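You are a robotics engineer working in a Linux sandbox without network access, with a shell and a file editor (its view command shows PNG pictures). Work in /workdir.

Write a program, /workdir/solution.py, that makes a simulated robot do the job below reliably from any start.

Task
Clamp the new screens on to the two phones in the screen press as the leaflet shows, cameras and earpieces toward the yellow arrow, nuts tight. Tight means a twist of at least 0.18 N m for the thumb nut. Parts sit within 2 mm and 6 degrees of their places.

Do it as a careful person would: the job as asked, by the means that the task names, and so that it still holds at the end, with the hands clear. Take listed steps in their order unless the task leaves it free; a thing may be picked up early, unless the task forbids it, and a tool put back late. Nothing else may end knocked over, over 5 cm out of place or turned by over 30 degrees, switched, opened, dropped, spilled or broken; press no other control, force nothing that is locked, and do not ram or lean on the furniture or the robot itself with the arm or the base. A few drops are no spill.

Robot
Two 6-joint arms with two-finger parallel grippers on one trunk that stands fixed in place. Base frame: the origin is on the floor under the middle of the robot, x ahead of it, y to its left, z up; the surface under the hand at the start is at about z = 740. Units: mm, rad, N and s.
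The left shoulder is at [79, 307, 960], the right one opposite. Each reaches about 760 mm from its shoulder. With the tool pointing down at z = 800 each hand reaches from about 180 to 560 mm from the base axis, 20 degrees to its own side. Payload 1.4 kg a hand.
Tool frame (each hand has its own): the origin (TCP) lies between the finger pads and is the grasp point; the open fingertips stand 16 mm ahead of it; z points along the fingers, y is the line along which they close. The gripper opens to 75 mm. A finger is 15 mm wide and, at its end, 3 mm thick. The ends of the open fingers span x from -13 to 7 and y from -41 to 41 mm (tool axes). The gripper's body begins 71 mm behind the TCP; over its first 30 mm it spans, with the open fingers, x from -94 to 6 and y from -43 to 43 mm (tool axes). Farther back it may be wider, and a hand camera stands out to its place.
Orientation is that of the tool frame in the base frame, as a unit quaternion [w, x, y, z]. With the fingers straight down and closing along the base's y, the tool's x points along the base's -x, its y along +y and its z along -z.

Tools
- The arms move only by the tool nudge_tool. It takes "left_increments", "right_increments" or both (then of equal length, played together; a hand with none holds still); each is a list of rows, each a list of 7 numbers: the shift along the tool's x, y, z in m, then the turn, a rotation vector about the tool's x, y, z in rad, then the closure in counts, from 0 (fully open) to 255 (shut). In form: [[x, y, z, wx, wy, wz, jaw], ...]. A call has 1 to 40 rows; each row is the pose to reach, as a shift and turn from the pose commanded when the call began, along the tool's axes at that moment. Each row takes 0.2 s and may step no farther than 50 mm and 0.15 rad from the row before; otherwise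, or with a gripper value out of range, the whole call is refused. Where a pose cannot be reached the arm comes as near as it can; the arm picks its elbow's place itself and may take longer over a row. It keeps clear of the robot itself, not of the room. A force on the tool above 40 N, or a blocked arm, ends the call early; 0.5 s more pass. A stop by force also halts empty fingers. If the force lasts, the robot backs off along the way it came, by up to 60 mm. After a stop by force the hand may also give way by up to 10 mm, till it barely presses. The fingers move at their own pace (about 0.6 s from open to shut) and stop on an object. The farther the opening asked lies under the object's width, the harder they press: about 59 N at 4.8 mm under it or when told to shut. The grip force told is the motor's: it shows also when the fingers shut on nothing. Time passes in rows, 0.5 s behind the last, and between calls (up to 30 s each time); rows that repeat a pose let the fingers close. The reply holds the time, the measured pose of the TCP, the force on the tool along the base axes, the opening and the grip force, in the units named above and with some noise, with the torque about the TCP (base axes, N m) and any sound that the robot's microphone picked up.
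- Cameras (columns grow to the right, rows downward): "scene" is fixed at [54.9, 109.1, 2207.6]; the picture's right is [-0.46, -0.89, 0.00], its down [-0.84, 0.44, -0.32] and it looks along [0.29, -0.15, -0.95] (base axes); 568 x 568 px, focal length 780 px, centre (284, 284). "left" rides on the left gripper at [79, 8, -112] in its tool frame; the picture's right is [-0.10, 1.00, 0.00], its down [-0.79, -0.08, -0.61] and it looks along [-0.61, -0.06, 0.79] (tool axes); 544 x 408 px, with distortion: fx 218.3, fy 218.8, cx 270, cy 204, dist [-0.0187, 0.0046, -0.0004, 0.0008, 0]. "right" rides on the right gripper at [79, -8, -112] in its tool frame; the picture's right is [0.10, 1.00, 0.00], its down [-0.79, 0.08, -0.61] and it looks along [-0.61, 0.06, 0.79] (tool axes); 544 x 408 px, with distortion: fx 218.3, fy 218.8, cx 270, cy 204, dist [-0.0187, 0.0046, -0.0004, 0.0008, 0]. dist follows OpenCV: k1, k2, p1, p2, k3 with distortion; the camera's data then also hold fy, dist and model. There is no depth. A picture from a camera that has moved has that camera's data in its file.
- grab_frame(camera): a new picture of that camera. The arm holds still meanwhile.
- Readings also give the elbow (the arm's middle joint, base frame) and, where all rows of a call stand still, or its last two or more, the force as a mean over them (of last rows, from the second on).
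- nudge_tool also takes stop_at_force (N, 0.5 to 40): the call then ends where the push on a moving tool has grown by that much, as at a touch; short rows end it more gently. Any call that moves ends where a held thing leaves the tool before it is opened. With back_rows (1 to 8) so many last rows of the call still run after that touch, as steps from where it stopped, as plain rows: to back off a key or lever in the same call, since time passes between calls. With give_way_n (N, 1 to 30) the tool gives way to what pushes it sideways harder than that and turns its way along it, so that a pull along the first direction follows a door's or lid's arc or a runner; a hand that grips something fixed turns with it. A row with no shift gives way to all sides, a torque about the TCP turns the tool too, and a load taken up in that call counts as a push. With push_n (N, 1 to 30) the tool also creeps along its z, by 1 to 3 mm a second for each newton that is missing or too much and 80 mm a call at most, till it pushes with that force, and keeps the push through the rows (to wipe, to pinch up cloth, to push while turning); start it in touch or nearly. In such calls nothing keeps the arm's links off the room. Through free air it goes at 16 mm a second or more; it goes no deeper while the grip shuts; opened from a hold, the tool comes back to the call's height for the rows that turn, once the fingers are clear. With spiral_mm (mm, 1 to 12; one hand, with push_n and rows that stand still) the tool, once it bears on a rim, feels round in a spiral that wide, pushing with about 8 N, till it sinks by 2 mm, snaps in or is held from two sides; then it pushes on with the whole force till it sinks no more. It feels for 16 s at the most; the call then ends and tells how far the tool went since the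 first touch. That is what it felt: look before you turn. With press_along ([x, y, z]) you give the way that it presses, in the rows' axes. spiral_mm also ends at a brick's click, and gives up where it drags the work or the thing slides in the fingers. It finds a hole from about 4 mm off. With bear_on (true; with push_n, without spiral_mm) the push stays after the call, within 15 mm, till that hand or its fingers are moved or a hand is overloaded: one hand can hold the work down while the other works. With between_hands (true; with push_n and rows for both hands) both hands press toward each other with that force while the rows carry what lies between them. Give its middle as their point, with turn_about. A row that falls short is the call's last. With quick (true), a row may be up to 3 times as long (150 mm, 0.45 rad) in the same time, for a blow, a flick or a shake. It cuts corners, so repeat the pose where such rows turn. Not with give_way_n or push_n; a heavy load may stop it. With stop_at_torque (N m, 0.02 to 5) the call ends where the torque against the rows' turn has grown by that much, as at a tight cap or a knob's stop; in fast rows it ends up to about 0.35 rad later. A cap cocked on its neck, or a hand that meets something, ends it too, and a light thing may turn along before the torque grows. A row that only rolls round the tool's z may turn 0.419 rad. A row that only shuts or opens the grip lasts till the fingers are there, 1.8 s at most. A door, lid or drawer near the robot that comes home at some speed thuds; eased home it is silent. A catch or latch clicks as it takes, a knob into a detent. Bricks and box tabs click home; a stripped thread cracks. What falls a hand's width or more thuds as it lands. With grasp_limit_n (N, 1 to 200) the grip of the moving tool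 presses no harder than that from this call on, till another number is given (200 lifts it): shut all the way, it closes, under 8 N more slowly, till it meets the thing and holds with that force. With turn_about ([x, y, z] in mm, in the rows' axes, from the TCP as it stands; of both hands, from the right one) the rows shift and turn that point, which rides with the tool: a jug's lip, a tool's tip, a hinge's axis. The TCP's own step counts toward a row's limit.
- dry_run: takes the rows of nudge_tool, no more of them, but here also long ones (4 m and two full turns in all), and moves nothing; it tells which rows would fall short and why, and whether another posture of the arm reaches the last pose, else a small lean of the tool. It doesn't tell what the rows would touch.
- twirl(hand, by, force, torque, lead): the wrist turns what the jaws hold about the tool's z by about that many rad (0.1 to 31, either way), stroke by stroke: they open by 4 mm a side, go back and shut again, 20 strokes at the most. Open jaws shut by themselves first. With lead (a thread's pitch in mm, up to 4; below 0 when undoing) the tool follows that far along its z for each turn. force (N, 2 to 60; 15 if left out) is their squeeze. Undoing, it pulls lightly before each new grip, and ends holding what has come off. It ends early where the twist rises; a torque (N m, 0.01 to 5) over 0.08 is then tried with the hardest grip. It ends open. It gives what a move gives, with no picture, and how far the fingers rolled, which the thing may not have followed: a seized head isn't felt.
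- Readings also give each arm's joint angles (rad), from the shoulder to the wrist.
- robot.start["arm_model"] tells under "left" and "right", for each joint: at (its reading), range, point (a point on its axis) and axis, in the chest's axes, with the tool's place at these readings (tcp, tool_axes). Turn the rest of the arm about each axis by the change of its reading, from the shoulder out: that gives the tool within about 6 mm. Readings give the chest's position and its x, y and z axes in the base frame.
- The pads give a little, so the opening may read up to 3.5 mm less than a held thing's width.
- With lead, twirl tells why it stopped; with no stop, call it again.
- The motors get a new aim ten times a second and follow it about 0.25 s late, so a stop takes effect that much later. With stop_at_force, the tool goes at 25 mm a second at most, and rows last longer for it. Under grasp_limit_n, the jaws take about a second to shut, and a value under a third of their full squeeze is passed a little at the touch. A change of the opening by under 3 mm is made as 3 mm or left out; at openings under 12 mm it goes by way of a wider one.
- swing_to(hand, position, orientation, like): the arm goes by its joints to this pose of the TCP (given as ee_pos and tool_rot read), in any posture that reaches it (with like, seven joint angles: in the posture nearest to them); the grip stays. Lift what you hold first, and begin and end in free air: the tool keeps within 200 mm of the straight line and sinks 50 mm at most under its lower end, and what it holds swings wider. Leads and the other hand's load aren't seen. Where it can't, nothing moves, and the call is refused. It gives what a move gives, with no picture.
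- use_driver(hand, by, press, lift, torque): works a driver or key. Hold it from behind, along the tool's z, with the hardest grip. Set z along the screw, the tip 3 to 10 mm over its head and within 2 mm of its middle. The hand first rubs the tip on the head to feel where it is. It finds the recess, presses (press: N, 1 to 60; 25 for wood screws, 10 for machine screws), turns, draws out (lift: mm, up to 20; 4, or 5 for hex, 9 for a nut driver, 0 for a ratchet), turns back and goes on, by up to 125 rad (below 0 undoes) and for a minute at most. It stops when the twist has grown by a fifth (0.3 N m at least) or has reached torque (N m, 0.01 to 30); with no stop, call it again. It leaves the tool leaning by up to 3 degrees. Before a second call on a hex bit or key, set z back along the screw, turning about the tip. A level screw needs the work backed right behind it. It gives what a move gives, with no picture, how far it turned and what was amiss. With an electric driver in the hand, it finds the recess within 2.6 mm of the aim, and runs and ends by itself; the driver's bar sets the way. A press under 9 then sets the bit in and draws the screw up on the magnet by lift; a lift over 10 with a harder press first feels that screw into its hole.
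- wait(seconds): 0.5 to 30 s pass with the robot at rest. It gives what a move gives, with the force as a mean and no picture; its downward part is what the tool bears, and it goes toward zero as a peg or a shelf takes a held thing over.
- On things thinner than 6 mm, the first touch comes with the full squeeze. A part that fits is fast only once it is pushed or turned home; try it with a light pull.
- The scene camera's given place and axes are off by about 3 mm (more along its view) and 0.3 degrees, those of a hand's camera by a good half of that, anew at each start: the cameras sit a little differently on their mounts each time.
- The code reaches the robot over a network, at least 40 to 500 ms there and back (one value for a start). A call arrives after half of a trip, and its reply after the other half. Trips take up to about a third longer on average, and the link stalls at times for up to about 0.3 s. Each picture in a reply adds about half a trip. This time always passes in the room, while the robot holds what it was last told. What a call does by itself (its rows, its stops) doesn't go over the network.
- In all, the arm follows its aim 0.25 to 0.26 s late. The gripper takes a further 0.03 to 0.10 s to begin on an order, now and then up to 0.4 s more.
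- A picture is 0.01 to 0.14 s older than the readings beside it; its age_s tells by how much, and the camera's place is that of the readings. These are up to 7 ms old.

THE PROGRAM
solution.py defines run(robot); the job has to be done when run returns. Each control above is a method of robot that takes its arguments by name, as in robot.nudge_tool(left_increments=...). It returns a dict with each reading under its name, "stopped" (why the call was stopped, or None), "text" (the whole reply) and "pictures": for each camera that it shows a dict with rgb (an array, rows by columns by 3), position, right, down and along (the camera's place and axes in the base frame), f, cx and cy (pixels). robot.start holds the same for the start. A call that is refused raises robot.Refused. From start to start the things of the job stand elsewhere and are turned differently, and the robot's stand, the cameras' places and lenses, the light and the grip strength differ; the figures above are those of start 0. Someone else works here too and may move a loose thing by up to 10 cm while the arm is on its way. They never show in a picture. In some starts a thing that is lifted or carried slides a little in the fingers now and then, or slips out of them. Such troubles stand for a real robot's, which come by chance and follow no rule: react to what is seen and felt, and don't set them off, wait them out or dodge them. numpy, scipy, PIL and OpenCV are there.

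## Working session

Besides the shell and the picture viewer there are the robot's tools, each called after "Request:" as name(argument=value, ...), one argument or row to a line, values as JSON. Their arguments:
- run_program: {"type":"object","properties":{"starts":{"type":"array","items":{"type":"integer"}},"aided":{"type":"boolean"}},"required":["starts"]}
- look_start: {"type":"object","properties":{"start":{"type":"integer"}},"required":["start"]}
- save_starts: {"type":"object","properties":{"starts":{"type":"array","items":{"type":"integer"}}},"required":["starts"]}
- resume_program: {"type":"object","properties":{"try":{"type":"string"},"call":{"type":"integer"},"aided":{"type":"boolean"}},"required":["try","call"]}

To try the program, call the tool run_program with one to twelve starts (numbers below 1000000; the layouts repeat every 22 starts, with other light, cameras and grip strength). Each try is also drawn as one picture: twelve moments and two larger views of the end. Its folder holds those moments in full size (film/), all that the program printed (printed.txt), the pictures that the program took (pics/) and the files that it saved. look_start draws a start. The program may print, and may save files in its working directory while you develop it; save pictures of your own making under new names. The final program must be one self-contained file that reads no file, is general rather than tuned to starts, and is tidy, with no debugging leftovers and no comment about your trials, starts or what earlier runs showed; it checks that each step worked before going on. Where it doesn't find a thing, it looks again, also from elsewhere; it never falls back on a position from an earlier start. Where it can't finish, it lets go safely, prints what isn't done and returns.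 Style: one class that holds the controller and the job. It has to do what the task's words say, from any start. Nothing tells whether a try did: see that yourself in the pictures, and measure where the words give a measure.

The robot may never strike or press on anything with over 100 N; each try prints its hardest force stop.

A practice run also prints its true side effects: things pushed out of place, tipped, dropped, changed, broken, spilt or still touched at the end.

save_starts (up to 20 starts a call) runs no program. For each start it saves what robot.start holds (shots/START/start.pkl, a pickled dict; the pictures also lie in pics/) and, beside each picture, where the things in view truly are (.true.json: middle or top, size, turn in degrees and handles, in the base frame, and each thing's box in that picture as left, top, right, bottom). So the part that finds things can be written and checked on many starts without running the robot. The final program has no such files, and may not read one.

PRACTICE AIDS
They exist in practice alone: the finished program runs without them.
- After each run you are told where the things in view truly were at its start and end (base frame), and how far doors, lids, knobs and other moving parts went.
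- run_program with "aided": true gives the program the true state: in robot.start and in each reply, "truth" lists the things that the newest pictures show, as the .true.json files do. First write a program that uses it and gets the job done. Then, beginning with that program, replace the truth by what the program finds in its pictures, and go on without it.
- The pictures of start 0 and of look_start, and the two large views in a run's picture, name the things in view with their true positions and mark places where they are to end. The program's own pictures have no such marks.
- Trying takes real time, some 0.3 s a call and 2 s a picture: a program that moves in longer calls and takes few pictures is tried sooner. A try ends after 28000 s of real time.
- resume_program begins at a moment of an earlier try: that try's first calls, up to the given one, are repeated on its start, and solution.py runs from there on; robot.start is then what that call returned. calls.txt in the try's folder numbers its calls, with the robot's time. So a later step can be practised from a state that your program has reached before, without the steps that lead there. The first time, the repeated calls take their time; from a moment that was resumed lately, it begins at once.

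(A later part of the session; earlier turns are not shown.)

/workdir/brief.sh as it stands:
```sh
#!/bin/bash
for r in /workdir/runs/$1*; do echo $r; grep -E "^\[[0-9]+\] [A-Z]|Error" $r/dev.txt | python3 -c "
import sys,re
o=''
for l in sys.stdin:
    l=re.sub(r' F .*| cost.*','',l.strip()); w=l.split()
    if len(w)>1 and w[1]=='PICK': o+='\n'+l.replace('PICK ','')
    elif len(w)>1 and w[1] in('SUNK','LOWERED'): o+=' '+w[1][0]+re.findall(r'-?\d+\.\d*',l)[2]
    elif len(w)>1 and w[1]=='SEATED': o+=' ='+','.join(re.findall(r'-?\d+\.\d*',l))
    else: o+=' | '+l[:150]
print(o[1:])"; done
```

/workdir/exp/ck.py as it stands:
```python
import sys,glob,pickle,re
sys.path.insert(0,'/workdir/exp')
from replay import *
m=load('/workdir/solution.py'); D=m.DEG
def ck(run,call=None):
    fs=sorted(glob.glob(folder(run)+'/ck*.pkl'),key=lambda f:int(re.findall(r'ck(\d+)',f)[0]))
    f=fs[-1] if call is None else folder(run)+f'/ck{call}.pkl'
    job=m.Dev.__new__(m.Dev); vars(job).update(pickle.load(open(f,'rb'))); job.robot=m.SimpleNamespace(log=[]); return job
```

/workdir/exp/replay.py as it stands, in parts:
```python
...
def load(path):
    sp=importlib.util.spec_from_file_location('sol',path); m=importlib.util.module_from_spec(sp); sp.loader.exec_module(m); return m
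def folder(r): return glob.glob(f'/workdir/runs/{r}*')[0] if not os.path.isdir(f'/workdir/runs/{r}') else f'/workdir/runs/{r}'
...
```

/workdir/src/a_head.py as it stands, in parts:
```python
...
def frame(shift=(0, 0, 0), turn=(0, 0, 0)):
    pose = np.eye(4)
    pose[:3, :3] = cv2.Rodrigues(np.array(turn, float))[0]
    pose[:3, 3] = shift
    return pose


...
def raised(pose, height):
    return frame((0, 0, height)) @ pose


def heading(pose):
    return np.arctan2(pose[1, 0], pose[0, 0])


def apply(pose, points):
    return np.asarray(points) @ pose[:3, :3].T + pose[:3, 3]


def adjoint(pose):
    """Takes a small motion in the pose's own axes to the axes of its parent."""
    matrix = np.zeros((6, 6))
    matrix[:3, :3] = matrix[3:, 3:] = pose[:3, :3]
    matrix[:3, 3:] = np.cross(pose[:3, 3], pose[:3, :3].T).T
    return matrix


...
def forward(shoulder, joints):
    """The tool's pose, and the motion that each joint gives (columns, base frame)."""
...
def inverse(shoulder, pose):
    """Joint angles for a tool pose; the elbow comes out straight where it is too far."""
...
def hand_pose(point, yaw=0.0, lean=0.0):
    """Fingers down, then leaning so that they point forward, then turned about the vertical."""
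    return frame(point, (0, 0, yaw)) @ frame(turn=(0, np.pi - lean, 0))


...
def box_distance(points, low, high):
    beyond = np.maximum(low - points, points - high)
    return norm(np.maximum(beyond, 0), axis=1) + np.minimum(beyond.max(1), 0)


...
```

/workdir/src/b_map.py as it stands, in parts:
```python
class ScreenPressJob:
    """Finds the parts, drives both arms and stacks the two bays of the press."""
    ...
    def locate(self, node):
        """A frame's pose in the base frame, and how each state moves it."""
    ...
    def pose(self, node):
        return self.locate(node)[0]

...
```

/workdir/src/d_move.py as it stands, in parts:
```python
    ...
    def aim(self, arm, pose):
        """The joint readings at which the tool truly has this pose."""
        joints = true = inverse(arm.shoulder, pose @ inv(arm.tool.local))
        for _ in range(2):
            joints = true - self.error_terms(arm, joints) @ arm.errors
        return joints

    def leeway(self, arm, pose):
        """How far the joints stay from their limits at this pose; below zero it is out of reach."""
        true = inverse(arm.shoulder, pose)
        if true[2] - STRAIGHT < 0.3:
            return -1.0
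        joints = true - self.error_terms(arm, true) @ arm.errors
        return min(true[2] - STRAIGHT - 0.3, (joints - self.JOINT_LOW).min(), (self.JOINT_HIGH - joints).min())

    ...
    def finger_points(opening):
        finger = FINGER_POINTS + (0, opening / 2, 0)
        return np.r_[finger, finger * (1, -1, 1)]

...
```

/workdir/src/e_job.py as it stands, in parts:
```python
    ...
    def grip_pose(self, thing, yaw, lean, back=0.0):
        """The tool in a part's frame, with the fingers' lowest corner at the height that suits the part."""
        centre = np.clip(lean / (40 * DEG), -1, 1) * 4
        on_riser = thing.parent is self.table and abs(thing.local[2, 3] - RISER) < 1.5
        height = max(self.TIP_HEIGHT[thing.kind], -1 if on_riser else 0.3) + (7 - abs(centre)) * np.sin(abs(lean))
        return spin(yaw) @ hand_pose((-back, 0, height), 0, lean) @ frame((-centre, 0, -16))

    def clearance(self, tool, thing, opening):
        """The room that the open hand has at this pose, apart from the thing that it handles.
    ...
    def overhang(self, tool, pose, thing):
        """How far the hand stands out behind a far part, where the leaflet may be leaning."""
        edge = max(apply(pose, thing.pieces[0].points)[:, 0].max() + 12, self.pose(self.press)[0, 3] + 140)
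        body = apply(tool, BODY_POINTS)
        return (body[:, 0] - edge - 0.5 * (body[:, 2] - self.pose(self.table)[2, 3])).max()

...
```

```bash
cd /workdir && ls runs/027_start34 | head -40; sed -n '/^\[259\] DRAG/,/^\[314\]/p' runs/027_start34/dev.txt | grep -v cand | cut -c1-200 | head -90
```

```text
calls.txt
ck103.pkl
ck125.pkl
ck14.pkl
ck143.pkl
ck166.pkl
ck191.pkl
ck203.pkl
ck233.pkl
ck309.pkl
ck311.pkl
ck314.pkl
ck318.pkl
ck322.pkl
ck326.pkl
ck330.pkl
ck39.pkl
ck63.pkl
ck83.pkl
dev.txt
film
film.png
log.pkl
pics
printed.txt
solution.py
[259] DRAG bar [ 192.  -134.5  741.2] [50.  0.]
[260]       drive r 13 want [313 107 123 142 230 170] miss [ 0 -4  0 -3  7  1] sag [ 0 -6  2 -6  5 -3]
[261]       see bar:1.00/1 
[262]       drive r 7 want [  91  -50  235 -196   24   91] miss [ 0 -2  0 -7  2 -5] sag [ 0 -6  2 -6  5 -3]
[263]       drive r 10 want [ -6  57   6 -53  -6   2] miss [-2 -2  6 -6  2 -3] sag [ 0 -6  2 -6  5 -3]
[264]       see bar:0.78/1 
[264]    servo tool [-0.8 -1.   1.2 -0.  -0.  -0.3] 0.6
[265]       drive r 18 want [ -85  112 -210  117  -23  -79] miss [ 36  12  36 106  87  55] sag [ 0 -5  0 -4  4 -1]
[266]       drive r 1 want [0 0 0 0 0 0] miss [ 3 -2  1 15 11  2] sag [ 0 -5  0 -4  4 -1]
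[267]       drive r 6 want [   0 -131  -25  156    0    0] miss [-1  1 -6 -6  0 -4] sag [ 0 -5  0 -4  4 -1]
[268]       drive r 11 want [  41 -334  -53  -60 -304  -73] miss [ 4 -2 -9  4  6 -3] sag [ 0 -5  0 -4  4 -1]
[269]       see pre:0.91/1 bar:1.00/0 blumou:0.77/0 redmou:0.83/0 pad:1.00/0 
[269] DRAG bar [ 191.7 -133.8  741.1] [50.  0.]
[270]       drive r 12 want [-80 348  18 -68 197  18] miss [-2 -7  1  1  3  4] sag [ 0 -5  0 -4  4 -1]
[271]       see bar:1.00/1 
[272]       drive r 7 want [  86  -45  231 -196   24   86] miss [ 6 -9  2 -7  0  6] sag [ 0 -5  0 -4  4 -1]
[273]       drive r 10 want [ -5  63   5 -54  -1  -6] miss [-1 -2 -3  5  3 -4] sag [ 0 -5  0 -4  4 -1]
[274]       see bar:0.87/1 
[274]    servo tool [-0.4  0.4 -0.  -0.2 -0.6 -0.2] 0.2
[275]       drive r 18 want [ -90  123 -216  123  -21  -88] miss [ 41  14  36 107  92  57] sag [ 1 -5  0 -6  3  0]
[276]       drive r 1 want [0 0 0 0 0 0] miss [ 3 -2 10  1 12  4] sag [ 1 -5  0 -6  3  0]
[277]       drive r 6 want [   0 -132  -22  154    0    0] miss [ -2  -5   7 -13   1  -2] sag [ 1 -5  0 -6  3  0]
[278]       drive r 12 want [  42 -342  -66  -53 -315  -71] miss [ 0 -3 -4  0  6 -2] sag [ 1 -5  0 -6  3  0]
[279]       see pre:0.92/1 bar:1.00/0 blumou:0.83/0 redmou:0.83/0 pad:1.00/0 
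[279] DRAG bar [ 191.6 -134.1  740.9] [50.  0.]
[280]       drive r 11 want [ -37  221  130 -205  103   80] miss [ 3 -2 -2 -2  3  3] sag [ 1 -5  0 -6  3  0]
[281]       see bar:1.00/0 blumou:1.00/0 
[282]       drive r 7 want [  96  -52  226 -180   12  104] miss [-2 -6  5 -9  5  0] sag [ 1 -5  0 -6  3  0]
[283]       drive r 10 want [  2  61   8 -59  -6  -1] miss [ 4 -3  1 -3 -3  1] sag [ 1 -5  0 -6  3  0]
[284]       see  
[284]    servo tool [-0.4  0.6 -0.1 -0.1 -0.2 -0.1] 0.1
[285]       drive r 18 want [-103  118 -190   87  -11 -100] miss [34  2 30 97 63 49] sag [-1 -4  0 -5  4  0]
[286]       drive r 1 want [0 0 0 0 0 0] miss [ 2  1 -2 15 10  2] sag [-1 -4  0 -5  4  0]
[287]       drive r 6 want [   0 -133  -40  173    0    0] miss [ 0 -1  3 -8  1  0] sag [-1 -4  0 -5  4  0]
[288]       drive r 10 want [   2 -205 -162   93 -182 -133] miss [-3 -8  6 -1  8 -2] sag [-1 -4  0 -5  4  0]
[289]       see pre:0.89/1 bar:1.00/0 blumou:0.75/0 redmou:0.84/0 pad:1.00/0 
[289] DRAG bar [ 197.3 -134.6  741. ] [30.  0.]
[290]       drive r 11 want [  -2  165  212 -242  110  152] miss [-1  1  3 -8  1  1] sag [-1 -4  0 -5  4  0]
[291]       see bar:1.00/0 
[292]       drive r 5 want [  65   -2  142 -143    9   67] miss [ 2 -6  0 -6  0  4] sag [-1 -4  0 -5  4  0]
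[293]       drive r 10 want [ -3  62  12 -62  -1  -6] miss [-4  0 -1 -2  3 -4] sag [-1 -4  0 -5  4  0]
[294]       see  
[294]    servo tool [-0.6  0.7 -0.2 -0.3 -0.  -0.1] 0.3
[295]       drive r 13 want [ -62   72 -110   49  -12  -62] miss [21 -1 17 24 12 16] sag [ 1 -4  0 -4  3  1]
[296]       drive r 1 want [0 0 0 0 0 0] miss [ 2 -1 -1  8  6  4] sag [ 1 -4  0 -4  3  1]
[297]       drive r 6 want [   0 -140  -44  184    0    0] miss [ -3   1   5 -11   0  -3] sag [ 1 -4  0 -4  3  1]
[298]       drive r 11 want [  -6 -164 -216  207 -136 -160] miss [-2 -7  4 -3  9  1] sag [ 1 -4  0 -4  3  1]
[299]       see pre:0.94/1 bar:0.97/0 blumou:0.71/0 redmou:0.83/0 pad:1.00/0 
[299] DRAG bar [ 206.9 -133.8  741.1] [30.  0.]
[300]       drive r 11 want [ -45  196  172 -234  113  189] miss [ 3 -3 -3  0  0  6] sag [ 1 -4  0 -4  3  1]
[301]       see bar:1.00/0 
[302]       drive r 6 want [  61   -1  151 -155   10   58] miss [ 3  2  1 -8  0  2] sag [ 1 -4  0 -4  3  1]
[303]       drive r 10 want [ -5  53  11 -59  -1  -3] miss [-1  5 -7  7  0  2] sag [ 1 -4  0 -4  3  1]
[304]       see bar:0.57/0 
[304]    servo tool [-1.  -0.  -0.3  0.3  0.3  0.3] 0.3
[305]       drive r 13 want [ -57   67 -103   37   -7  -62] miss [23  1 19 46  9  9] sag [ 1 -5  3 -7  3  0]
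[306]       drive r 1 want [0 0 0 0 0 0] miss [ 2 -3  3  3  7  1] sag [ 1 -5  3 -7  3  0]
[307]       drive r 6 want [   0 -140  -43  183    0    0] miss [ -7  -6   8 -10   1  -4] sag [ 1 -5  3 -7  3  0]
[308]       drive r 11 want [  22 -154 -222  198 -142 -202] miss [-5 -1  4 -9  7 -8] sag [ 1 -5  3 -7  3  0]
[309]       see pre:0.89/1 bar:1.00/0 blumou:0.74/0 redmou:0.82/0 pad:1.00/0 
[309] PICK bar right lean -25 cost 59 [24.5  0.  19.5] at [ 209.8 -135.1  740.9]
[310]       drive r 22 want [ 416  519 -198  116 -117 -884] miss [  1 -62 -32  94   6   2] sag [ 1 -5  3 -7  3  0]
[310] TROUBLE the right arm fell short
[311]       drive r 3 want [  0 -20 -12  32   0   0] miss [  2  16  12 -19  -1  -2] sag [ 1 -5  3 -7  3  0]
[311] PICK bar right lean -25 cost 63 [24.5  0.  19.5] at [ 209.8 -135.1  740.9]
[312]       drive r 3 want [  0 -15  -9  24   0   0] miss [  0  11  10 -19   1   0] sag [ 1 -5  3 -7  3  0]
[313] TROUBLE it found no way there; nothing moved
[314]       drive r 3 want [  0 -12  -7  19   0   0] miss [  0   9   8 -18  -1  -2] sag [ 1 -5  3 -7  3  0]
```

View /workdir/shots/12/pics/000_scene.png

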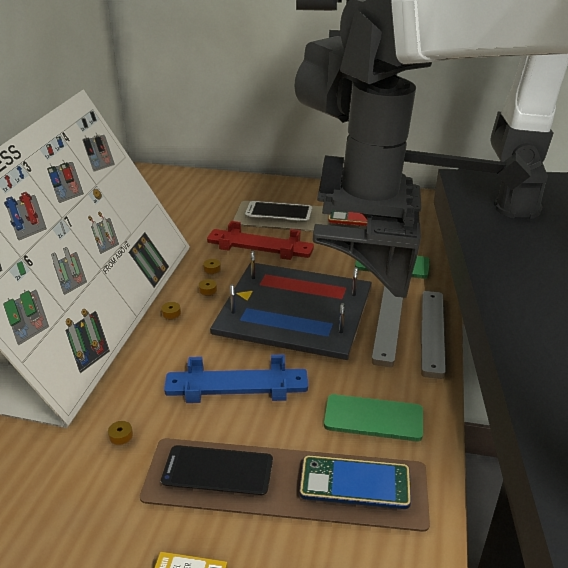

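```bash
cd /workdir && python3 -c "
import pickle
st,log=pickle.load(open('runs/027_start34/log.pkl','rb'))
for i in (309,310,311,312,313,316):
    n,k,r=log[i]; print(i+1,n,r if isinstance(r,str) else r['text'][:900]); print()
st,log=pickle.load(open('runs/027_start38/log.pkl','rb'))
for i in (241,):
    n,k,r=log[i]; print(i+1,n,r if isinstance(r,str) else r['text'][:900]); print()
"; grep -l DRAG runs/*/dev.txt; cat fk.sh; cat exp/fake.py
```

```text
310 nudge_tool clock: 601.4
left_ee_pos: [241.0, 418.9, 960.4]
left_tool_rot: [-0.007, -0.289, 0.957, -0.002]
left_wrist_force: [-0.1, -0.1, 0.3]
left_moment: [0.01, -0.02, 0.01]
left_gripper_width: 70.2
left_grasp_force: 0.1
left_joint angles: [-0.583, -0.026, 0.0, 1.932, 1.251, 1.571, 0.003]
left_elbow: [71.1, 307.1, 1224.2]
right_ee_pos: [209.5, -105.5, 833.5]
right_tool_rot: [-0.187, -0.611, 0.764, -0.092]
right_wrist_force: [-0.2, 0.1, 1.9]
right_moment: [-0.03, 0.06, -0.08]
right_gripper_width: 75.0
right_grasp_force: 0.1
right_joint angles: [1.009, 0.606, 0.0, 1.801, 1.152, 1.621, -0.332]
right_elbow: [150.8, -155.9, 1176.9]
right hand out of reach, approached as far as the arm can: row 23 (row 23: the arm would meet the robot's body; short by 4.0 mm and 0.0 rad)
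right joints allow a turn about the tool's z of: [2.443, 0.0]
chest position: [0.0, 0.0, 959.9]
chest axes: [[1.0, 0.0, 0.0], [0.0, 1.

311 nudge_tool clock: 603.0
left_ee_pos: [241.0, 418.9, 960.4]
left_tool_rot: [-0.007, -0.289, 0.957, -0.002]
left_wrist_force: [-0.3, -0.4, 0.0]
left_moment: [0.01, -0.02, -0.02]
left_gripper_width: 70.2
left_grasp_force: 0.0
left_joint angles: [-0.581, -0.026, 0.0, 1.932, 1.251, 1.571, 0.003]
left_elbow: [71.1, 307.1, 1224.2]
right_ee_pos: [208.2, -107.2, 836.2]
right_tool_rot: [-0.191, -0.612, 0.762, -0.094]
right_wrist_force: [0.5, 0.8, -1.7]
right_moment: [0.04, 0.01, -0.06]
right_gripper_width: 75.0
right_grasp_force: 0.0
right_joint angles: [1.009, 0.602, 0.0, 1.799, 1.166, 1.621, -0.333]
right_elbow: [149.9, -156.0, 1178.0]
right joints allow a turn about the tool's z of: [2.443, -0.175]
chest position: [0.0, 0.0, 959.9]
chest axes: [[1.0, 0.0, 0.0], [0.0, 1.0, 0.0], [0.0, 0.0, 1.0]]

312 nudge_tool clock: 608.9
left_ee_pos: [241.0, 418.9, 960.4]
left_tool_rot: [-0.007, -0.289, 0.957, -0.002]
left_wrist_force: [0.6, -0.3, 0.0]
left_moment: [-0.02, 0.02, -0.02]
left_gripper_width: 70.2
left_grasp_force: 0.1
left_joint angles: [-0.583, -0.026, 0.0, 1.932, 1.251, 1.571, 0.003]
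left_elbow: [71.1, 307.1, 1224.2]
right_ee_pos: [207.6, -107.9, 837.7]
right_tool_rot: [-0.192, -0.612, 0.762, -0.094]
right_wrist_force: [1.3, 1.3, -3.0]
right_moment: [0.05, 0.0, -0.07]
right_gripper_width: 75.0
right_grasp_force: 0.1
right_joint angles: [1.011, 0.597, 0.0, 1.803, 1.169, 1.621, -0.333]
right_elbow: [150.0, -156.8, 1178.0]
right joints allow a turn about the tool's z of: [2.443, 0.0]
chest position: [0.0, 0.0, 959.9]
chest axes: [[1.0, 0.0, 0.0], [0.0, 1.0, 0.0], [0.0, 0.0, 1.0]]

313 swing_to it found no way there; nothing moved

314 nudge_tool clock: 610.3
left_ee_pos: [241.0, 418.9, 960.4]
left_tool_rot: [-0.007, -0.289, 0.957, -0.002]
left_wrist_force: [0.0, -0.1, -0.8]
left_moment: [-0.02, 0.03, 0.04]
left_gripper_width: 70.2
left_grasp_force: 0.1
left_joint angles: [-0.581, -0.026, 0.0, 1.932, 1.251, 1.571, 0.003]
left_elbow: [71.1, 307.1, 1224.2]
right_ee_pos: [207.9, -108.1, 838.6]
right_tool_rot: [-0.191, -0.612, 0.761, -0.094]
right_wrist_force: [1.1, 2.3, -0.8]
right_moment: [0.05, -0.01, -0.06]
right_gripper_width: 75.0
right_grasp_force: 0.0
right_joint angles: [1.009, 0.593, 0.0, 1.803, 1.171, 1.621, -0.333]
right_elbow: [149.1, -158.0, 1179.1]
right joints allow a turn about the tool's z of: [2.443, 0.0]
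chest position: [0.0, 0.0, 959.9]
chest axes: [[1.0, 0.0, 0.0], [0.0, 1.0, 0.0], [0.0, 0.0, 1.0]]

317 nudge_tool clock: 619.1
left_ee_pos: [241.0, 418.9, 960.4]
left_tool_rot: [-0.007, -0.289, 0.957, -0.002]
left_wrist_force: [0.1, -0.4, 0.3]
left_moment: [-0.01, 0.0, 0.0]
left_gripper_width: 70.2
left_grasp_force: 0.1
left_joint angles: [-0.583, -0.026, 0.0, 1.932, 1.251, 1.571, 0.003]
left_elbow: [71.1, 307.1, 1224.2]
right_ee_pos: [209.6, -107.1, 830.0]
right_tool_rot: [-0.184, -0.609, 0.766, -0.093]
right_wrist_force: [0.2, 0.9, 1.6]
right_moment: [-0.03, 0.08, 0.0]
right_gripper_width: 75.0
right_grasp_force: 0.3
right_joint angles: [1.005, 0.606, 0.0, 1.815, 1.133, 1.625, -0.326]
right_elbow: [151.2, -156.0, 1177.0]
right hand out of reach, approached as far as the arm can: row 8 (row 8: the arm would meet the robot's body; short by 12.0 mm and 0.0 rad)
right joints allow a turn about the tool's z of: [2.443, 0.0]
chest position: [0.0, 0.0, 959.9]
chest axes: [[1.0, 0.0, 0.0], [0.0, 1.0, 0.0]

242 nudge_tool clock: 584.4
left_ee_pos: [229.7, 24.6, 776.5]
left_tool_rot: [0.007, 0.726, 0.687, -0.032]
left_wrist_force: [0.7, 0.8, 2.0]
left_moment: [0.0, 0.07, -0.03]
left_gripper_width: 43.8
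left_grasp_force: 0.1
left_joint angles: [1.061, 0.565, 0.0, 1.953, 0.593, 1.513, -0.564]
left_elbow: [139.2, 159.0, 1183.0]
left hand out of reach, approached as far as the arm can: row 11 (row 11: the arm would meet the robot's body; short by 4.0 mm and 0.017 rad)
right_ee_pos: [242.2, -288.3, 962.1]
right_tool_rot: [-0.018, -0.056, 0.998, -0.001]
right_wrist_force: [3.7, 1.0, 1.9]
right_moment: [-0.07, -0.08, -0.05]
right_gripper_width: 70.5
right_grasp_force: 0.1
right_joint angles: [0.075, -0.138, 0.0, 2.032, 1.285, 1.573, -0.038]
right_elbow: [44.1, -301.0, 1220.9]
left joints allow a turn about the tool's z of: [0.175, -2.793]
chest position: [-0.1, -0.0, 960.0]
chest axes: [[1.0, 0.0, 0.0], [0.0, 1.0

runs/026_start29/dev.txt
runs/027_start28/dev.txt
runs/027_start29/dev.txt
runs/027_start34/dev.txt
#!/bin/bash
cd /workdir; (python3 exp/fake.py 0 1 2 3 4 5 6 7 8 9 10 > /tmp/f1 2>&1 &  python3 exp/fake.py 11 12 13 14 15 16 17 18 19 20 21 > /tmp/f2 2>&1; wait); cat /tmp/f1 /tmp/f2 | grep -v "^Both" | uniq | sed -E 's/ [a-z]{2}:[rl]-?[0-9]+\/[12]?[0-9]( |$)/\1/g; s/ [a-z]{2}:[rl]-?[0-9]+\/[12]?[0-9]( |$)/\1/g; s/ [a-z]{2}:[rl]-?[0-9]+\/[12]?[0-9]( |$)/\1/g; s/ [a-z]{2}:[rl]-?[0-9]+\/[12]?[0-9]( |$)/\1/g' | cut -c1-330 | head -50
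"""kinematic smoke test: perfect perception, no physics. usage: fake.py layout..."""
import sys,time; sys.path.insert(0,'/workdir/exp')
from p1 import *
from types import SimpleNamespace as NS
from scipy.spatial.transform import Rotation
class Fake:
    class Refused(Exception): pass
    def __init__(s,job,start):
        s.job=job; s.start=start; s.r={k:v for k,v in start.items()}; s.cmd={a.name:job.read_pose(a) for a in job.arms}; s.log=[]; s.rows=0
    def put(s,h,p):
        s.cmd[h]=p; x,y,z,w=Rotation.from_matrix(p[:3,:3]).as_quat(); s.r={**s.r,h+'_ee_pos':list(p[:3,3]),h+'_tool_rot':[w,x,y,z],'stopped':None,h+'_moment':[0,0,0],'text':''}
    def swing_to(s,hand,position,orientation):
        w,x,y,z=orientation; s.put(hand,m.frame(position,Rotation.from_quat([x,y,z,w]).as_rotvec())); s.log.append(0); return s.r
    def nudge_tool(s,**k):
        s.log.append(0)
        for a in s.job.arms:
            rows=k.get(a.name+'_increments')
            if rows:
                assert len(rows)<=40; b=s.cmd[a.name]; prev=np.eye(4); s.rows+=len(rows)
                for r in rows:
                    f=m.frame(np.array(r[:3])*1000,r[3:6]); d=m.pack(np.linalg.inv(prev)@f); prev=f
                    assert np.linalg.norm(d[:3])<50 and np.linalg.norm(d[3:])<.15 and 0<=r[6]<=255,(d,r)
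                    q=m.inverse(a.shoulder,b@f)
                    if (q<s.job.JOINT_LOW-.1).any() or (q>s.job.JOINT_HIGH+.1).any(): print('limit',np.round(q,2))
                s.put(a.name,b@f); w=75*(1-r[6]/255)
                for t in s.job.things:
                    if (np.abs(m.apply(np.linalg.inv(s.job.pose(t)),m.apply(s.job.pose(a.tool),(0,0,16))))<(t.size[0]/2,8,9+6*(t.kind=="nut"))).all() and (a.held is t or a.held is None and 'grasp_limit_n' in k): w=max(w,t.size[1]-1)
                s.r[a.name+'_gripper_width']=w
        return s.r
class J(m.Dev):
    def take_view(s,arm): s.robot.log.append(0); return NS(arm=arm,fits={t.number:NS(quality=1,strain=0,moved=False,share=1) for t in s.things})
    def track(s,v,first=()): pass
    def fit_fingers(s,v): pass
    def earpiece_ahead(s,*a): return 1
    def seek(s,v,things,fallen=False):
        for t in things:
            if not t.found: t.found=True; t.local=t.last
    def swivel(s,nut,plan,yaw,pitch=.13,**k):
        low=nut.local[2,3]<48.4 and k
        r=super().swivel(nut,plan,plan.first-.2 if low else yaw,pitch,**k); s.reply={**s.reply,'stopped':'torque' if low else None,plan.arm.name+'_moment':[0,0,.4]}; return r
    def pick(s,t,p): s.out+=f" {t.kind[:2]}:{p.arm.name[0]}{p.lean/D:.0f}/{p.cost:.0f}"; super().pick(t,p)
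    def set_down(s,a,p): s.out+=f">({p[0,3]:.0f},{p[1,3]:.0f},{p[2,3]:.0f})"; super().set_down(a,p)
    def drag(s,t,p): s.out+=f" DRAG{p.arm.name[0]}{s.pose(t)[0,3]:.0f}{p.shift[:2,3].round()}"; super().drag(t,p)
    def plan_strokes(s,n): p=super().plan_strokes(n); s.out+=f" T{p.arm.name[0]}{p.lean/D:.0f}/{(p.first-p.last)/D:.0f}" if p.lean else ''; return p
    out=''
    def let_go(s,arm,parent,place):
        t=arm.held; super().let_go(arm,parent,place)
        if parent is s.press: t.local=m.frame((*t.local[:2,3],dict(mould=14,phone=22,screen=28.4,pad=31.1,bar=38.3,nut=54.3)[t.kind]),(0,0,m.heading(t.local)))
        if parent is s.press and t.kind in('mould','bar','nut'): t.local[:2,3]=np.round(t.local[:2,3]/(80,46))*(80,46)
if __name__=='__main__':
    for i in map(int,sys.argv[1:]):
        job=world(i); job.__class__=J; job.lines=[]; job.robot=Fake(job,job.robot.start); t0=time.time()
        try: m.script(job)
        except Exception:
            import traceback; traceback.print_exc(limit=-3)
        print(i,'calls',len(job.robot.log),'rows',job.robot.rows,f'{time.time()-t0:.0f}s',job.out); open('/workdir/v/fake.txt','w').write('\n'.join(job.lines))
```

```bash
cd /workdir && python3 -c "
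import json
for i in range(22):
    tr=json.load(open(f'shots/{i}/pics/000_scene.true.json'))['things']
    print(i,' '.join(f\"{u['name'].split()[-1][:3]}({u['centre'][0]:.0f},{u['centre'][1]:.0f}{','+str(round(u['yaw']+90)) if 'nut' not in u['name'] else ''})\" for u in tr if u['name'].split()[-1] in ('press','bar','nut')))
"; ./brief.sh 027_start43; cat runs/027_start43/printed.txt | tail -5
```

```text
0 pre(492,-148,-7) bar(278,-133,90) bar(333,-136,87) nut(665,45) nut(646,-8) nut(664,-205) nut(657,-312)
1 pre(402,-222,-18) bar(199,-189,76) bar(263,-197,75) nut(563,-258) nut(601,-141) nut(615,-438) nut(521,-473)
2 pre(411,-141,-4) bar(206,-111,83) bar(266,-136,87) nut(558,-65) nut(564,-147) nut(645,123) nut(549,-222)
3 pre(451,-200,-12) bar(256,-164,79) bar(311,-172,82) nut(606,-212) nut(596,-343) nut(584,-288) nut(541,-467)
4 pre(469,-188,-11) bar(270,-147,83) bar(333,-147,81) nut(637,-148) nut(664,-58) nut(617,-199) nut(604,-468)
5 pre(494,-185,-12) bar(283,-152,71) bar(349,-157,76) nut(683,-110) nut(643,-191) nut(645,-476) nut(620,-370)
6 pre(420,-162,82) bar(203,-136,89) bar(291,-128,89) nut(579,-104) nut(547,-174) nut(560,-322) nut(439,-530)
7 pre(397,-122,-9) bar(214,-50,79) bar(265,-81,80) nut(573,-141) nut(520,14) nut(542,-219) nut(527,-332)
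8 pre(485,-144,-15) bar(293,-101,80) bar(347,-101,76) nut(681,-38) nut(649,-168) nut(614,-404) nut(613,-244)
9 pre(449,-138,-14) bar(244,-72,85) bar(303,-98,74) nut(629,-57) nut(583,-218) nut(668,31) nut(615,-168)
10 pre(490,-179,-9) bar(274,-137,78) bar(338,-146,84) nut(707,100) nut(670,40) nut(642,-164) nut(628,-242)
11 pre(421,-76,-2) bar(226,-77,84) bar(278,-72,88) nut(607,146) nut(583,-322) nut(597,6) nut(606,-104)
12 pre(392,-173,-13) bar(193,-131,84) bar(254,-149,81) nut(585,91) nut(573,-149) nut(529,-211) nut(531,-270)
13 pre(409,-101,-9) bar(223,-87,83) bar(273,-79,82) nut(610,11) nut(527,-216) nut(549,-134) nut(605,-76)
14 pre(484,-128,-11) bar(297,-122,263) bar(347,-106,85) nut(674,-56) nut(650,-113) nut(629,-189) nut(587,-438)
15 pre(475,-49,0) bar(275,-40,88) bar(333,-35,89) nut(655,42) nut(719,137) nut(633,-14) nut(599,-313)
16 pre(421,45,5) bar(224,14,86) bar(282,34,94) nut(566,129) nut(462,-139) nut(601,-22) nut(593,-78)
17 pre(508,-99,-6) bar(308,-87,81) bar(360,-88,84) nut(637,-196) nut(684,7) nut(674,92) nut(663,-309)
18 pre(433,-213,-10) bar(239,-182,76) bar(294,-179,76) nut(586,-291) nut(554,-383) nut(590,-188) nut(593,-243)
19 pre(457,-84,-3) bar(274,-46,87) bar(323,-65,84) nut(663,181) nut(650,-17) nut(593,-133) nut(613,-216)
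20 pre(451,-39,10) bar(251,-89,106) bar(311,-64,100) nut(599,130) nut(577,14) nut(595,-47) nut(636,-87)
21 pre(500,-105,-6) bar(296,-91,87) bar(350,-95,81) nut(665,-40) nut(650,-130) nut(678,46) nut(659,-258)
/workdir/runs/027_start43
[14] red mould right lean 5 S-5. L31.1 L2.3 L0.3 =-0.1,-0.3,-0.,-0.,0.,-0.2
[39] blue mould left lean 35 S-2.3 L34.9 L18.6 L0.3 =0.1,-0.3,0.4,-0.1,0.1,0.2
[72] red phone right lean 5 L1.8 =-0.2,-0.3,-0.2,0.1,0.1,-0.
[95] blue phone left lean 35 L3.4 =-0.2,0.1,0.,0.,0.1,-0.
[116] white screen right lean 20 L4.2 =-0.3,-1.,-0.,-0.1,0.1,0.1
[139] black screen left lean 35 L2.6 =-0.1,0.,-0.2,-0.1,-0.,-0.6
[162] pad right lean 5 L0.8 =-0.,0.6,-0.2,-0.,-0.1,0.1
[185] pad right lean 20 L0.8 =1.,-0.,0.6,-0.1,-0.9,-0.1
[207] bar right lean 5 S-5.5 L10.9 L10.6 L0.4 =-0.1,0.1,0.2,0.1,0.1,-0.
[232] bar right lean 15 S-3.4 L11. L1.1 =-0.4,-0.5,0.2,0.1,0.1,0.
[259] nut right lean 35 S-2.2 L-0. =0.1,-0.6,-0.,-0.,-0.1,-0.1
[298] nut right lean 42 | [308] DOWN [ 514. -277.    0.]
[314] nut right lean 25 S-3. L-0.4 =0.3,0.2,-0.3,-0.,0.,0.1
Giving up: neither hand can get at the nut.
Not in place: nut, nut
Nuts that are not tight: 4
calls 345 real 786 cpu 63
```

```bash
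cd /workdir && cat > exp/r1.py <<'E'
from ck import *
from scipy.spatial.transform import Rotation
import glob
for f in sorted(glob.glob('/workdir/runs/*/log.pkl')):
    try: st,log=pickle.load(open(f,'rb'))
    except Exception as e: continue
    for i,(n,k,r) in enumerate(log):
        if isinstance(r,dict) and "out of reach" in r.get('text','') and n=='nudge_tool':
            l=[l for l in r['text'].splitlines() if 'out of reach' in l][0]; h=l.split()[0]
            w,x,y,z=r[h+'_tool_rot']; p=m.frame(r[h+'_ee_pos'],Rotation.from_quat([x,y,z,w]).as_rotvec())
            P=np.r_[m.ScreenPressJob.finger_points(r[h+'_gripper_width']),m.BODY_POINTS]
            d=m.box_distance(m.apply(p,P),*m.PLATFORM)
            print(f.split('/')[-2],i+1,round(d.min(),1),P[d.argmin()],m.apply(p,P)[d.argmin()],r[h+'_gripper_width'],l[60:150])
E
cd exp && python3 r1.py | tail -32; cd ..; ./brief.sh 027_start28 | grep -A1 DRAG | cut -c1-300;  ./brief.sh 027_start29 | grep -A1 DRAG | cut -c1-300
```

```text
027_start34 310 -1.6 [ 7.  40.3 16. ] [ 166.4 -108.2  825.2] 75.0 ow 23 (row 23: the arm would meet the robot's body; short by 4.0 mm and 0.0 rad)
027_start34 317 -1.5 [  7.   45.1 -11. ] [166.5 -98.5 846.5] 75.0 ow 8 (row 8: the arm would meet the robot's body; short by 12.0 mm and 0.0 rad)
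027_start34 321 -1.6 [ -4.1  48.8 -20. ] [166.4 -84.6 850.5] 75.0 ow 9 (row 9: the arm would meet the robot's body; short by 12.0 mm and 0.0 rad)
027_start34 325 -0.9 [  1.5  48.8 -20. ] [166.3 -88.3 852.1] 75.0 ow 9 (row 9: the arm would meet the robot's body; short by 12.0 mm and 0.0 rad)
027_start34 329 -1.1 [  1.5  48.8 -20. ] [166.8 -88.6 851.9] 75.0 ow 9 (row 9: the arm would meet the robot's body; short by 12.0 mm and 0.0 rad)
027_start34 333 -0.3 [  7.   45.1 -11. ] [ 167.7 -100.2  846.4] 75.0 ow 9 (row 9: the arm would meet the robot's body; short by 12.0 mm and 0.0 rad)
027_start38 242 13.4 [-94. -46. -71.] [181.3 -62.7 854.2] 43.8 w 11 (row 11: the arm would meet the robot's body; short by 4.0 mm and 0.017 rad)
[342] bar right lean 5 S-4.7 L1.3 =0.2,0.3,0.2,-0.,-0.,-0.1 | [364] DRAG bar [ 186.4 -131.4  741.7] [70.  0.]
[374] bar right lean -5 S-3.1 L0.6 =0.2,0.3,-0.,0.1,0.1,0.1
[455] bar right lean 5 S-4. L0.1 =-0.2,-0.5,0.2,-0.2,0.1,-0.1 | [479] DRAG bar [213.6 -50.4 731.5] [30.  0.]
[489] bar right lean 0 S-4.9 L0.3 =-0.5,-0.5,0.3,0.1,0.1,0.1
```

```bash
cd /workdir/exp && cat > r2.py <<'E'
from ck import *
import itertools
job=ck('027_start23'); 
b=sorted(job.bars,key=lambda t:job.pose(t)[0,3]); b[1].parent=job.press; b[1].local=m.frame((0,46,38.3)); t=b[0]
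print(job.pose(t)[:3,3],m.heading(job.pose(t))/D,[np.round(a.errors/D,1) for a in job.arms])
start=job.pose(t)
for aside, lean, yaw, arm in itertools.product((0,), (0,-5,-10, -15,10, -20, 20, -30), (90, -90), job.arms[:1]):
  for along in (0,60,-60):
    top = m.apply(start, t.size * (0, aside, 1)+(along,0,0))
    tool = m.hand_pose(top, m.heading(start) + yaw * D, lean * D) @ m.frame((-7 * np.sign(lean), 0, -16))
    print(lean,yaw,along,[round(job.leeway(arm,p),2) for p in (tool,m.raised(tool,30))],round(job.clearance(tool,t,75),1),np.round(job.aim(arm,tool),2).tolist())
E
python3 r2.py | awk '$4 !~ /^\[-1|^\[-0.[3-9]/'
```

```text
[ 189.9 -195.3  744.4] 75.03138138522552 [array([-0.2,  0.3,  0.5,  1.3, -2.3, -2.1,  0. ,  0.3,  0.1,  2.6, -0.3,  0. ]), array([-0.9,  3.2, -2.9,  3.1,  0.8, -0.4,  0. , -0.7, -0. , -0.3,  0.8, -0. ])]
0 90 0 [np.float64(0.06), np.float64(0.06)] -44.4 [0.94, -0.04, 1.27, 0.31, 0.04, -1.91]
0 90 60 [np.float64(0.17), np.float64(0.17)] -34.9 [1.05, 0.16, 1.05, 0.33, 0.04, -1.8]
0 90 -60 [np.float64(-0.18), np.float64(-0.18)] -44.4 [0.7, -0.32, 1.46, 0.4, 0.04, -2.15]
0 -90 0 [np.float64(0.33), np.float64(0.37)] -8.5 [0.49, 0.13, 1.08, 0.32, 0.04, 0.79]
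0 -90 60 [np.float64(0.52), np.float64(0.55)] 5.4 [0.68, 0.27, 0.9, 0.37, 0.04, 0.97]
0 -90 -60 [np.float64(0.19), np.float64(0.24)] -24.0 [0.22, 0.01, 1.21, 0.31, 0.04, 0.51]
-5 90 0 [np.float64(0.11), np.float64(0.12)] -40.8 [0.99, -0.04, 1.3, 0.25, -0.05, -1.85]
-5 90 60 [np.float64(0.21), np.float64(0.21)] -35.2 [1.09, 0.17, 1.07, 0.29, -0.05, -1.76]
-5 90 -60 [np.float64(-0.11), np.float64(-0.11)] -42.1 [0.78, -0.34, 1.49, 0.34, -0.04, -2.07]
-5 -90 0 [np.float64(0.37), np.float64(0.41)] -9.6 [0.46, 0.19, 1.04, 0.38, 0.1, 0.76]
-5 -90 60 [np.float64(0.55), np.float64(0.58)] 5.9 [0.65, 0.31, 0.86, 0.42, 0.11, 0.94]
-5 -90 -60 [np.float64(0.24), np.float64(0.29)] -25.1 [0.19, 0.09, 1.17, 0.37, 0.08, 0.49]
-10 90 0 [np.float64(0.08), np.float64(0.14)] -43.5 [1.1, -0.02, 1.32, 0.2, -0.13, -1.75]
-10 90 60 [np.float64(0.29), np.float64(0.29)] -40.2 [1.16, 0.18, 1.09, 0.24, -0.14, -1.68]
-10 90 -60 [np.float64(-0.13), np.float64(-0.04)] -43.2 [0.94, -0.34, 1.53, 0.29, -0.13, -1.91]
-10 -90 0 [np.float64(0.44), np.float64(0.47)] -7.5 [0.42, 0.26, 0.97, 0.44, 0.15, 0.71]
-10 -90 60 [np.float64(0.61), np.float64(0.64)] 8.0 [0.6, 0.37, 0.8, 0.48, 0.18, 0.89]
-10 -90 -60 [np.float64(0.31), np.float64(0.35)] -21.5 [0.16, 0.18, 1.09, 0.43, 0.11, 0.45]
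-15 90 0 [np.float64(0.07), np.float64(0.12)] -43.9 [1.21, 0.03, 1.34, 0.15, -0.22, -1.64]
-15 90 60 [np.float64(0.27), np.float64(0.27)] -43.6 [1.24, 0.21, 1.1, 0.21, -0.22, -1.61]
-15 90 -60 [np.float64(-0.15), np.float64(-0.07)] -44.1 [1.12, -0.29, 1.56, 0.22, -0.22, -1.73]
-15 -90 0 [np.float64(0.5), np.float64(0.53)] -5.7 [0.38, 0.34, 0.91, 0.51, 0.2, 0.66]
-15 -90 60 [np.float64(0.67), np.float64(0.69)] 9.0 [0.56, 0.43, 0.74, 0.54, 0.23, 0.84]
-15 -90 -60 [np.float64(0.39), np.float64(0.42)] -18.3 [0.13, 0.27, 1.02, 0.49, 0.14, 0.41]
10 90 0 [np.float64(-0.1), np.float64(-0.1)] -36.4 [0.78, -0.01, 1.2, 0.44, 0.19, -2.07]
10 90 60 [np.float64(0.05), np.float64(0.05)] -25.8 [0.93, 0.17, 0.99, 0.44, 0.2, -1.92]
10 90 -60 [np.float64(-0.38), np.float64(-0.38)] -41.8 [0.5, -0.2, 1.36, 0.51, 0.16, -2.35]
10 -90 0 [np.float64(0.24), np.float64(0.29)] -15.4 [0.59, 0.02, 1.17, 0.23, -0.09, 0.88]
10 -90 60 [np.float64(0.44), np.float64(0.48)] -9.7 [0.77, 0.18, 0.98, 0.28, -0.11, 1.06]
10 -90 -60 [np.float64(0.08), np.float64(0.15)] -28.3 [0.3, -0.16, 1.33, 0.22, -0.05, 0.59]
-20 90 0 [np.float64(0.06), np.float64(0.1)] -44.1 [1.31, 0.09, 1.34, 0.11, -0.31, -1.53]
-20 90 60 [np.float64(0.19), np.float64(0.19)] -43.8 [1.31, 0.26, 1.1, 0.18, -0.31, -1.53]
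-20 90 -60 [np.float64(-0.16), np.float64(-0.09)] -44.3 [1.31, -0.16, 1.57, 0.13, -0.31, -1.54]
-20 -90 0 [np.float64(0.57), np.float64(0.59)] -4.4 [0.34, 0.42, 0.84, 0.58, 0.24, 0.61]
-20 -90 60 [np.float64(0.73), np.float64(0.73)] 8.2 [0.52, 0.5, 0.68, 0.61, 0.29, 0.79]
-20 -90 -60 [np.float64(0.46), np.float64(0.48)] -17.0 [0.1, 0.37, 0.95, 0.56, 0.16, 0.38]
20 90 0 [np.float64(-0.28), np.float64(-0.28)] -29.9 [0.62, 0.1, 1.08, 0.58, 0.3, -2.26]
20 90 60 [np.float64(-0.11), np.float64(-0.11)] -18.1 [0.79, 0.24, 0.9, 0.58, 0.34, -2.08]
20 90 -60 [np.float64(-0.57), np.float64(-0.57)] -41.4 [0.33, -0.02, 1.23, 0.63, 0.23, -2.54]
20 -90 0 [np.float64(0.14), np.float64(0.2)] -27.6 [0.75, -0.08, 1.27, 0.15, -0.25, 1.02]
20 -90 60 [np.float64(0.36), np.float64(0.4)] -27.9 [0.9, 0.12, 1.05, 0.21, -0.28, 1.18]
20 -90 -60 [np.float64(-0.04), np.float64(0.04)] -38.4 [0.46, -0.35, 1.45, 0.17, -0.18, 0.73]
-30 90 0 [np.float64(0.01), np.float64(0.01)] -43.8 [1.5, 0.27, 1.31, 0.07, -0.48, -1.31]
-30 90 60 [np.float64(0.06), np.float64(0.06)] -44.1 [1.44, 0.38, 1.08, 0.16, -0.48, -1.38]
-30 90 -60 [np.float64(-0.13), np.float64(-0.13)] -43.9 [1.64, 0.2, 1.52, 0.01, -0.45, -1.15]
-30 -90 0 [np.float64(0.71), np.float64(0.63)] -8.3 [0.28, 0.59, 0.69, 0.73, 0.3, 0.52]
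-30 -90 60 [np.float64(0.7), np.float64(0.6)] -8.8 [0.46, 0.65, 0.54, 0.76, 0.38, 0.68]
-30 -90 -60 [np.float64(0.61), np.float64(0.62)] -12.1 [0.06, 0.55, 0.79, 0.71, 0.2, 0.32]
```

```bash
cd /workdir/exp && cat > r3.py <<'E'
from ck import *
import itertools
job=ck('027_start43'); 
for t in job.nuts: print(job.pose(t)[:3,3], t.done)
print(job.pose(job.press)[:3,3],[np.round(a.errors/D,1) for a in job.arms])
for t in job.nuts:
  if job.pose(t)[0,3]<640: continue
  start=job.pose(t); print(start[:3,3])
  for arm in job.arms:
    away=start[:3,3]-arm.shoulder; y0=np.arctan2(away[1],away[0])-m.heading(start)
    for lean in (35,40,45,50,55,60,65):
      for dy in (0,):
        g=job.grip_pose(t,y0+dy*D,lean*D); tool=start@g
        print(arm.name,lean,dy,round(job.leeway(arm,tool),2),round(job.leeway(arm,m.raised(tool,15)),2),'bend',round(m.inverse(arm.shoulder,tool)[2]-m.STRAIGHT,2),'over',round(job.overhang(tool,start,t)),'room',round(job.clearance(tool,t,41),1))
E
python3 r3.py
```

```text
[ 513.4 -277.9  735.4] False
[ 426.1 -141.   790.6] True
[689.2  47.1 735.2] False
[675.7 -38.4 735. ] False
[ 510.4 -104.1  735.9] [array([-0.5,  0.1,  0.3, -3.1,  1.6, -1.9,  0. ,  0.3,  0.1,  1. ,  1.9,  0. ]), array([ 1.4,  0. ,  0. , -1.9, -2.8,  0.1,  0. ,  0.7,  0.5,  0.3,  1.9, -0. ])]
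[689.2  47.1 735.2]
right 35 0 -1.0 -1.0 bend 0.0 over -42 room 5.4
right 40 0 -1.0 -1.0 bend 0.0 over -52 room -7.1
right 45 0 -1.0 -1.0 bend 0.0 over -63 room -8.5
right 50 0 -1.0 -1.0 bend 0.0 over -73 room -9.8
right 55 0 -1.0 -1.0 bend 0.0 over -83 room -11.9
right 60 0 0.14 0.16 bend 0.45 over -92 room -19.4
right 65 0 0.32 0.34 bend 0.62 over -92 room -33.6
left 35 0 -1.0 -1.0 bend 0.0 over -45 room 43.0
left 40 0 -1.0 -1.0 bend 0.0 over -56 room 31.7
left 45 0 -1.0 -1.0 bend 0.26 over -68 room 20.1
left 50 0 0.29 0.29 bend 0.59 over -78 room 8.3
left 55 0 0.48 0.49 bend 0.78 over -89 room -4.8
left 60 0 0.61 0.62 bend 0.91 over -98 room -19.1
left 65 0 0.69 0.73 bend 1.01 over -102 room -33.4
[675.7 -38.4 735. ]
right 35 0 -1.0 -1.0 bend 0.0 over -44 room -1.8
right 40 0 -1.0 -1.0 bend 0.0 over -55 room -8.9
right 45 0 0.16 0.16 bend 0.46 over -67 room -7.4
right 50 0 0.4 0.4 bend 0.71 over -77 room -9.3
right 55 0 0.57 0.57 bend 0.87 over -87 room -11.7
right 60 0 0.69 0.7 bend 0.99 over -97 room -19.7
right 65 0 0.72 0.76 bend 1.08 over -100 room -33.9
left 35 0 -1.0 -1.0 bend 0.0 over -42 room 12.3
left 40 0 -1.0 -1.0 bend 0.0 over -52 room 10.6
left 45 0 -1.0 -1.0 bend 0.0 over -63 room 10.2
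left 50 0 -1.0 -1.0 bend 0.0 over -73 room 5.9
left 55 0 0.16 0.17 bend 0.46 over -83 room -4.6
left 60 0 0.36 0.38 bend 0.66 over -92 room -19.0
left 65 0 0.49 0.51 bend 0.8 over -92 room -33.2
```

View /workdir/shots/21/pics/000_scene.png

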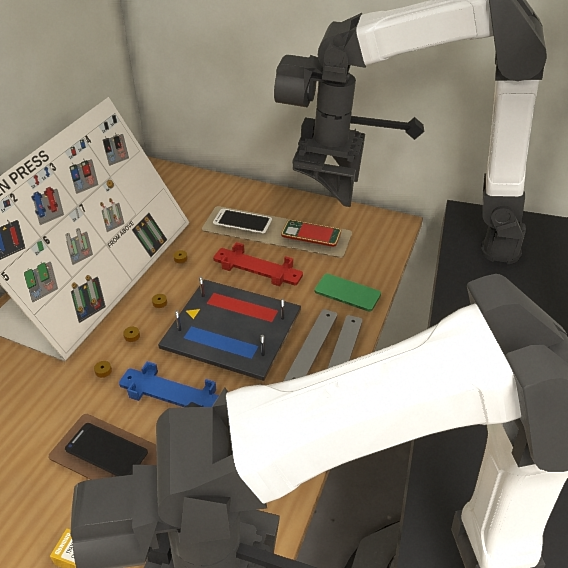

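```bash
cd /workdir/exp && cat > r4.py <<'E'
from ck import *
import json
for s in (23,27,28,29,30,34,36,38,42,43):
    run=f'027_start{s}'
    tr=json.load(open(f'/workdir/shots/{s%22}/pics/000_scene.true.json'))['things']
    p=[u for u in tr if u['name'].endswith('press')][0]; T=np.r_[p['centre'][:2],p['foot_top_z'][0]]; TP=m.frame(T,(0,0,(p['yaw']+90)*D))
    fs=sorted(int(re.findall(r'ck(\d+)',f)[0]) for f in glob.glob(folder(run)+'/ck*.pkl'))
    out=[]
    for c in (fs[0],fs[2],fs[5],fs[-1]):
        job=ck(run,c); P,J=job.locate(job.press); out.append(str((P[:3,3]-T).round().astype(int)))
    A=m.adjoint(m.frame(-P[:3,3]))@J; sd=np.sqrt(np.diag(A@job.cov@A.T))[:3]
    e=[]
    for arm in job.arms:
        for pt,lean in (((0,0,30),0),((-150,0,30),0)) if arm.side<0 else (((-100,200,30),0.2),):
            tool=m.hand_pose(P[:3,3]+pt,0,lean); rd=m.forward(arm.shoulder,job.aim(arm,tool))[0]
            e.append(str(((TP@np.linalg.inv(P)@tool)[:3,3]-rd[:3,3]).round().astype(int)))
    print(s,*out,'sd',sd,'yaw',round((m.heading(P)-m.heading(TP))/D,1),'true-read',*e)
E
python3 r4.py
```

```text
23 [-5 -6 -6] [-9 -9  1] [-9 -9  1] [-9 -9  0] sd [0.5 0.6 1.2] yaw -0.5 true-read [ 1 -2 -4] [ 2 -3 -4] [  2   8 -11]
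27 [ -4   0 -11] [-2  1 -9] [-3  2 -9] [ -3   4 -11] sd [0.6 1.  1.1] yaw 0.5 true-read [0 0 9] [ 0 -1  9] [ 2 10  3]
28 [-14   7   9] [-16  10   8] [-17  10   7] [-15  10   5] sd [0.6 0.7 0.9] yaw 1.2 true-read [-1 -4 -7] [-1 -5 -7] [ 4 20 -9]
29 [ 4 -3 -8] [-1  0 -8] [ 0  2 -8] [  2   5 -11] sd [0.6 0.7 1. ] yaw 1.3 true-read [-1  4  6] [-2  4  6] [ 4 15  3]
30 [ 1 -8 -6] [ -1 -10  -6] [ -3 -11  -7] [ -5 -12  -8] sd [0.6 1.  1.1] yaw -1.6 true-read [ 0 -3  5] [ 0 -5  6] [ 0 -3  7]
34 [ 3 -6 -1] [ 1 -6  1] [-1 -7  0] [-2 -7  0] sd [0.6 0.8 1.1] yaw -0.6 true-read [ 2 -1 -1] [ 4 -2 -2] [ 1 -4  0]
36 [-14   1   7] [-11   0  -2] [-7 -6 -3] [-5 -6 -5] sd [0.6 0.9 1.1] yaw -0.7 true-read [ 0 -2  6] [ 0 -3  5] [-2 -4  8]
38 [10  3 12] [9 5 8] [9 4 6] [10  3  4] sd [0.6 0.7 1.1] yaw 0.3 true-read [  3  10 -11] [ -5   7 -12] [-1 -2 -8]
42 [  8  -3 -13] [  6  -1 -13] [  5   1 -15] [  3   3 -16] sd [0.6 0.7 1.3] yaw 0.2 true-read [-1  2 14] [-4  2 16] [ 3  5 12]
43 [11  2  5] [10  0  1] [10  1  0] [10  1 -2] sd [0.6 0.8 1.3] yaw -0.5 true-read [ 0  2 -3] [-2  3 -2] [-4 -4  0]
```

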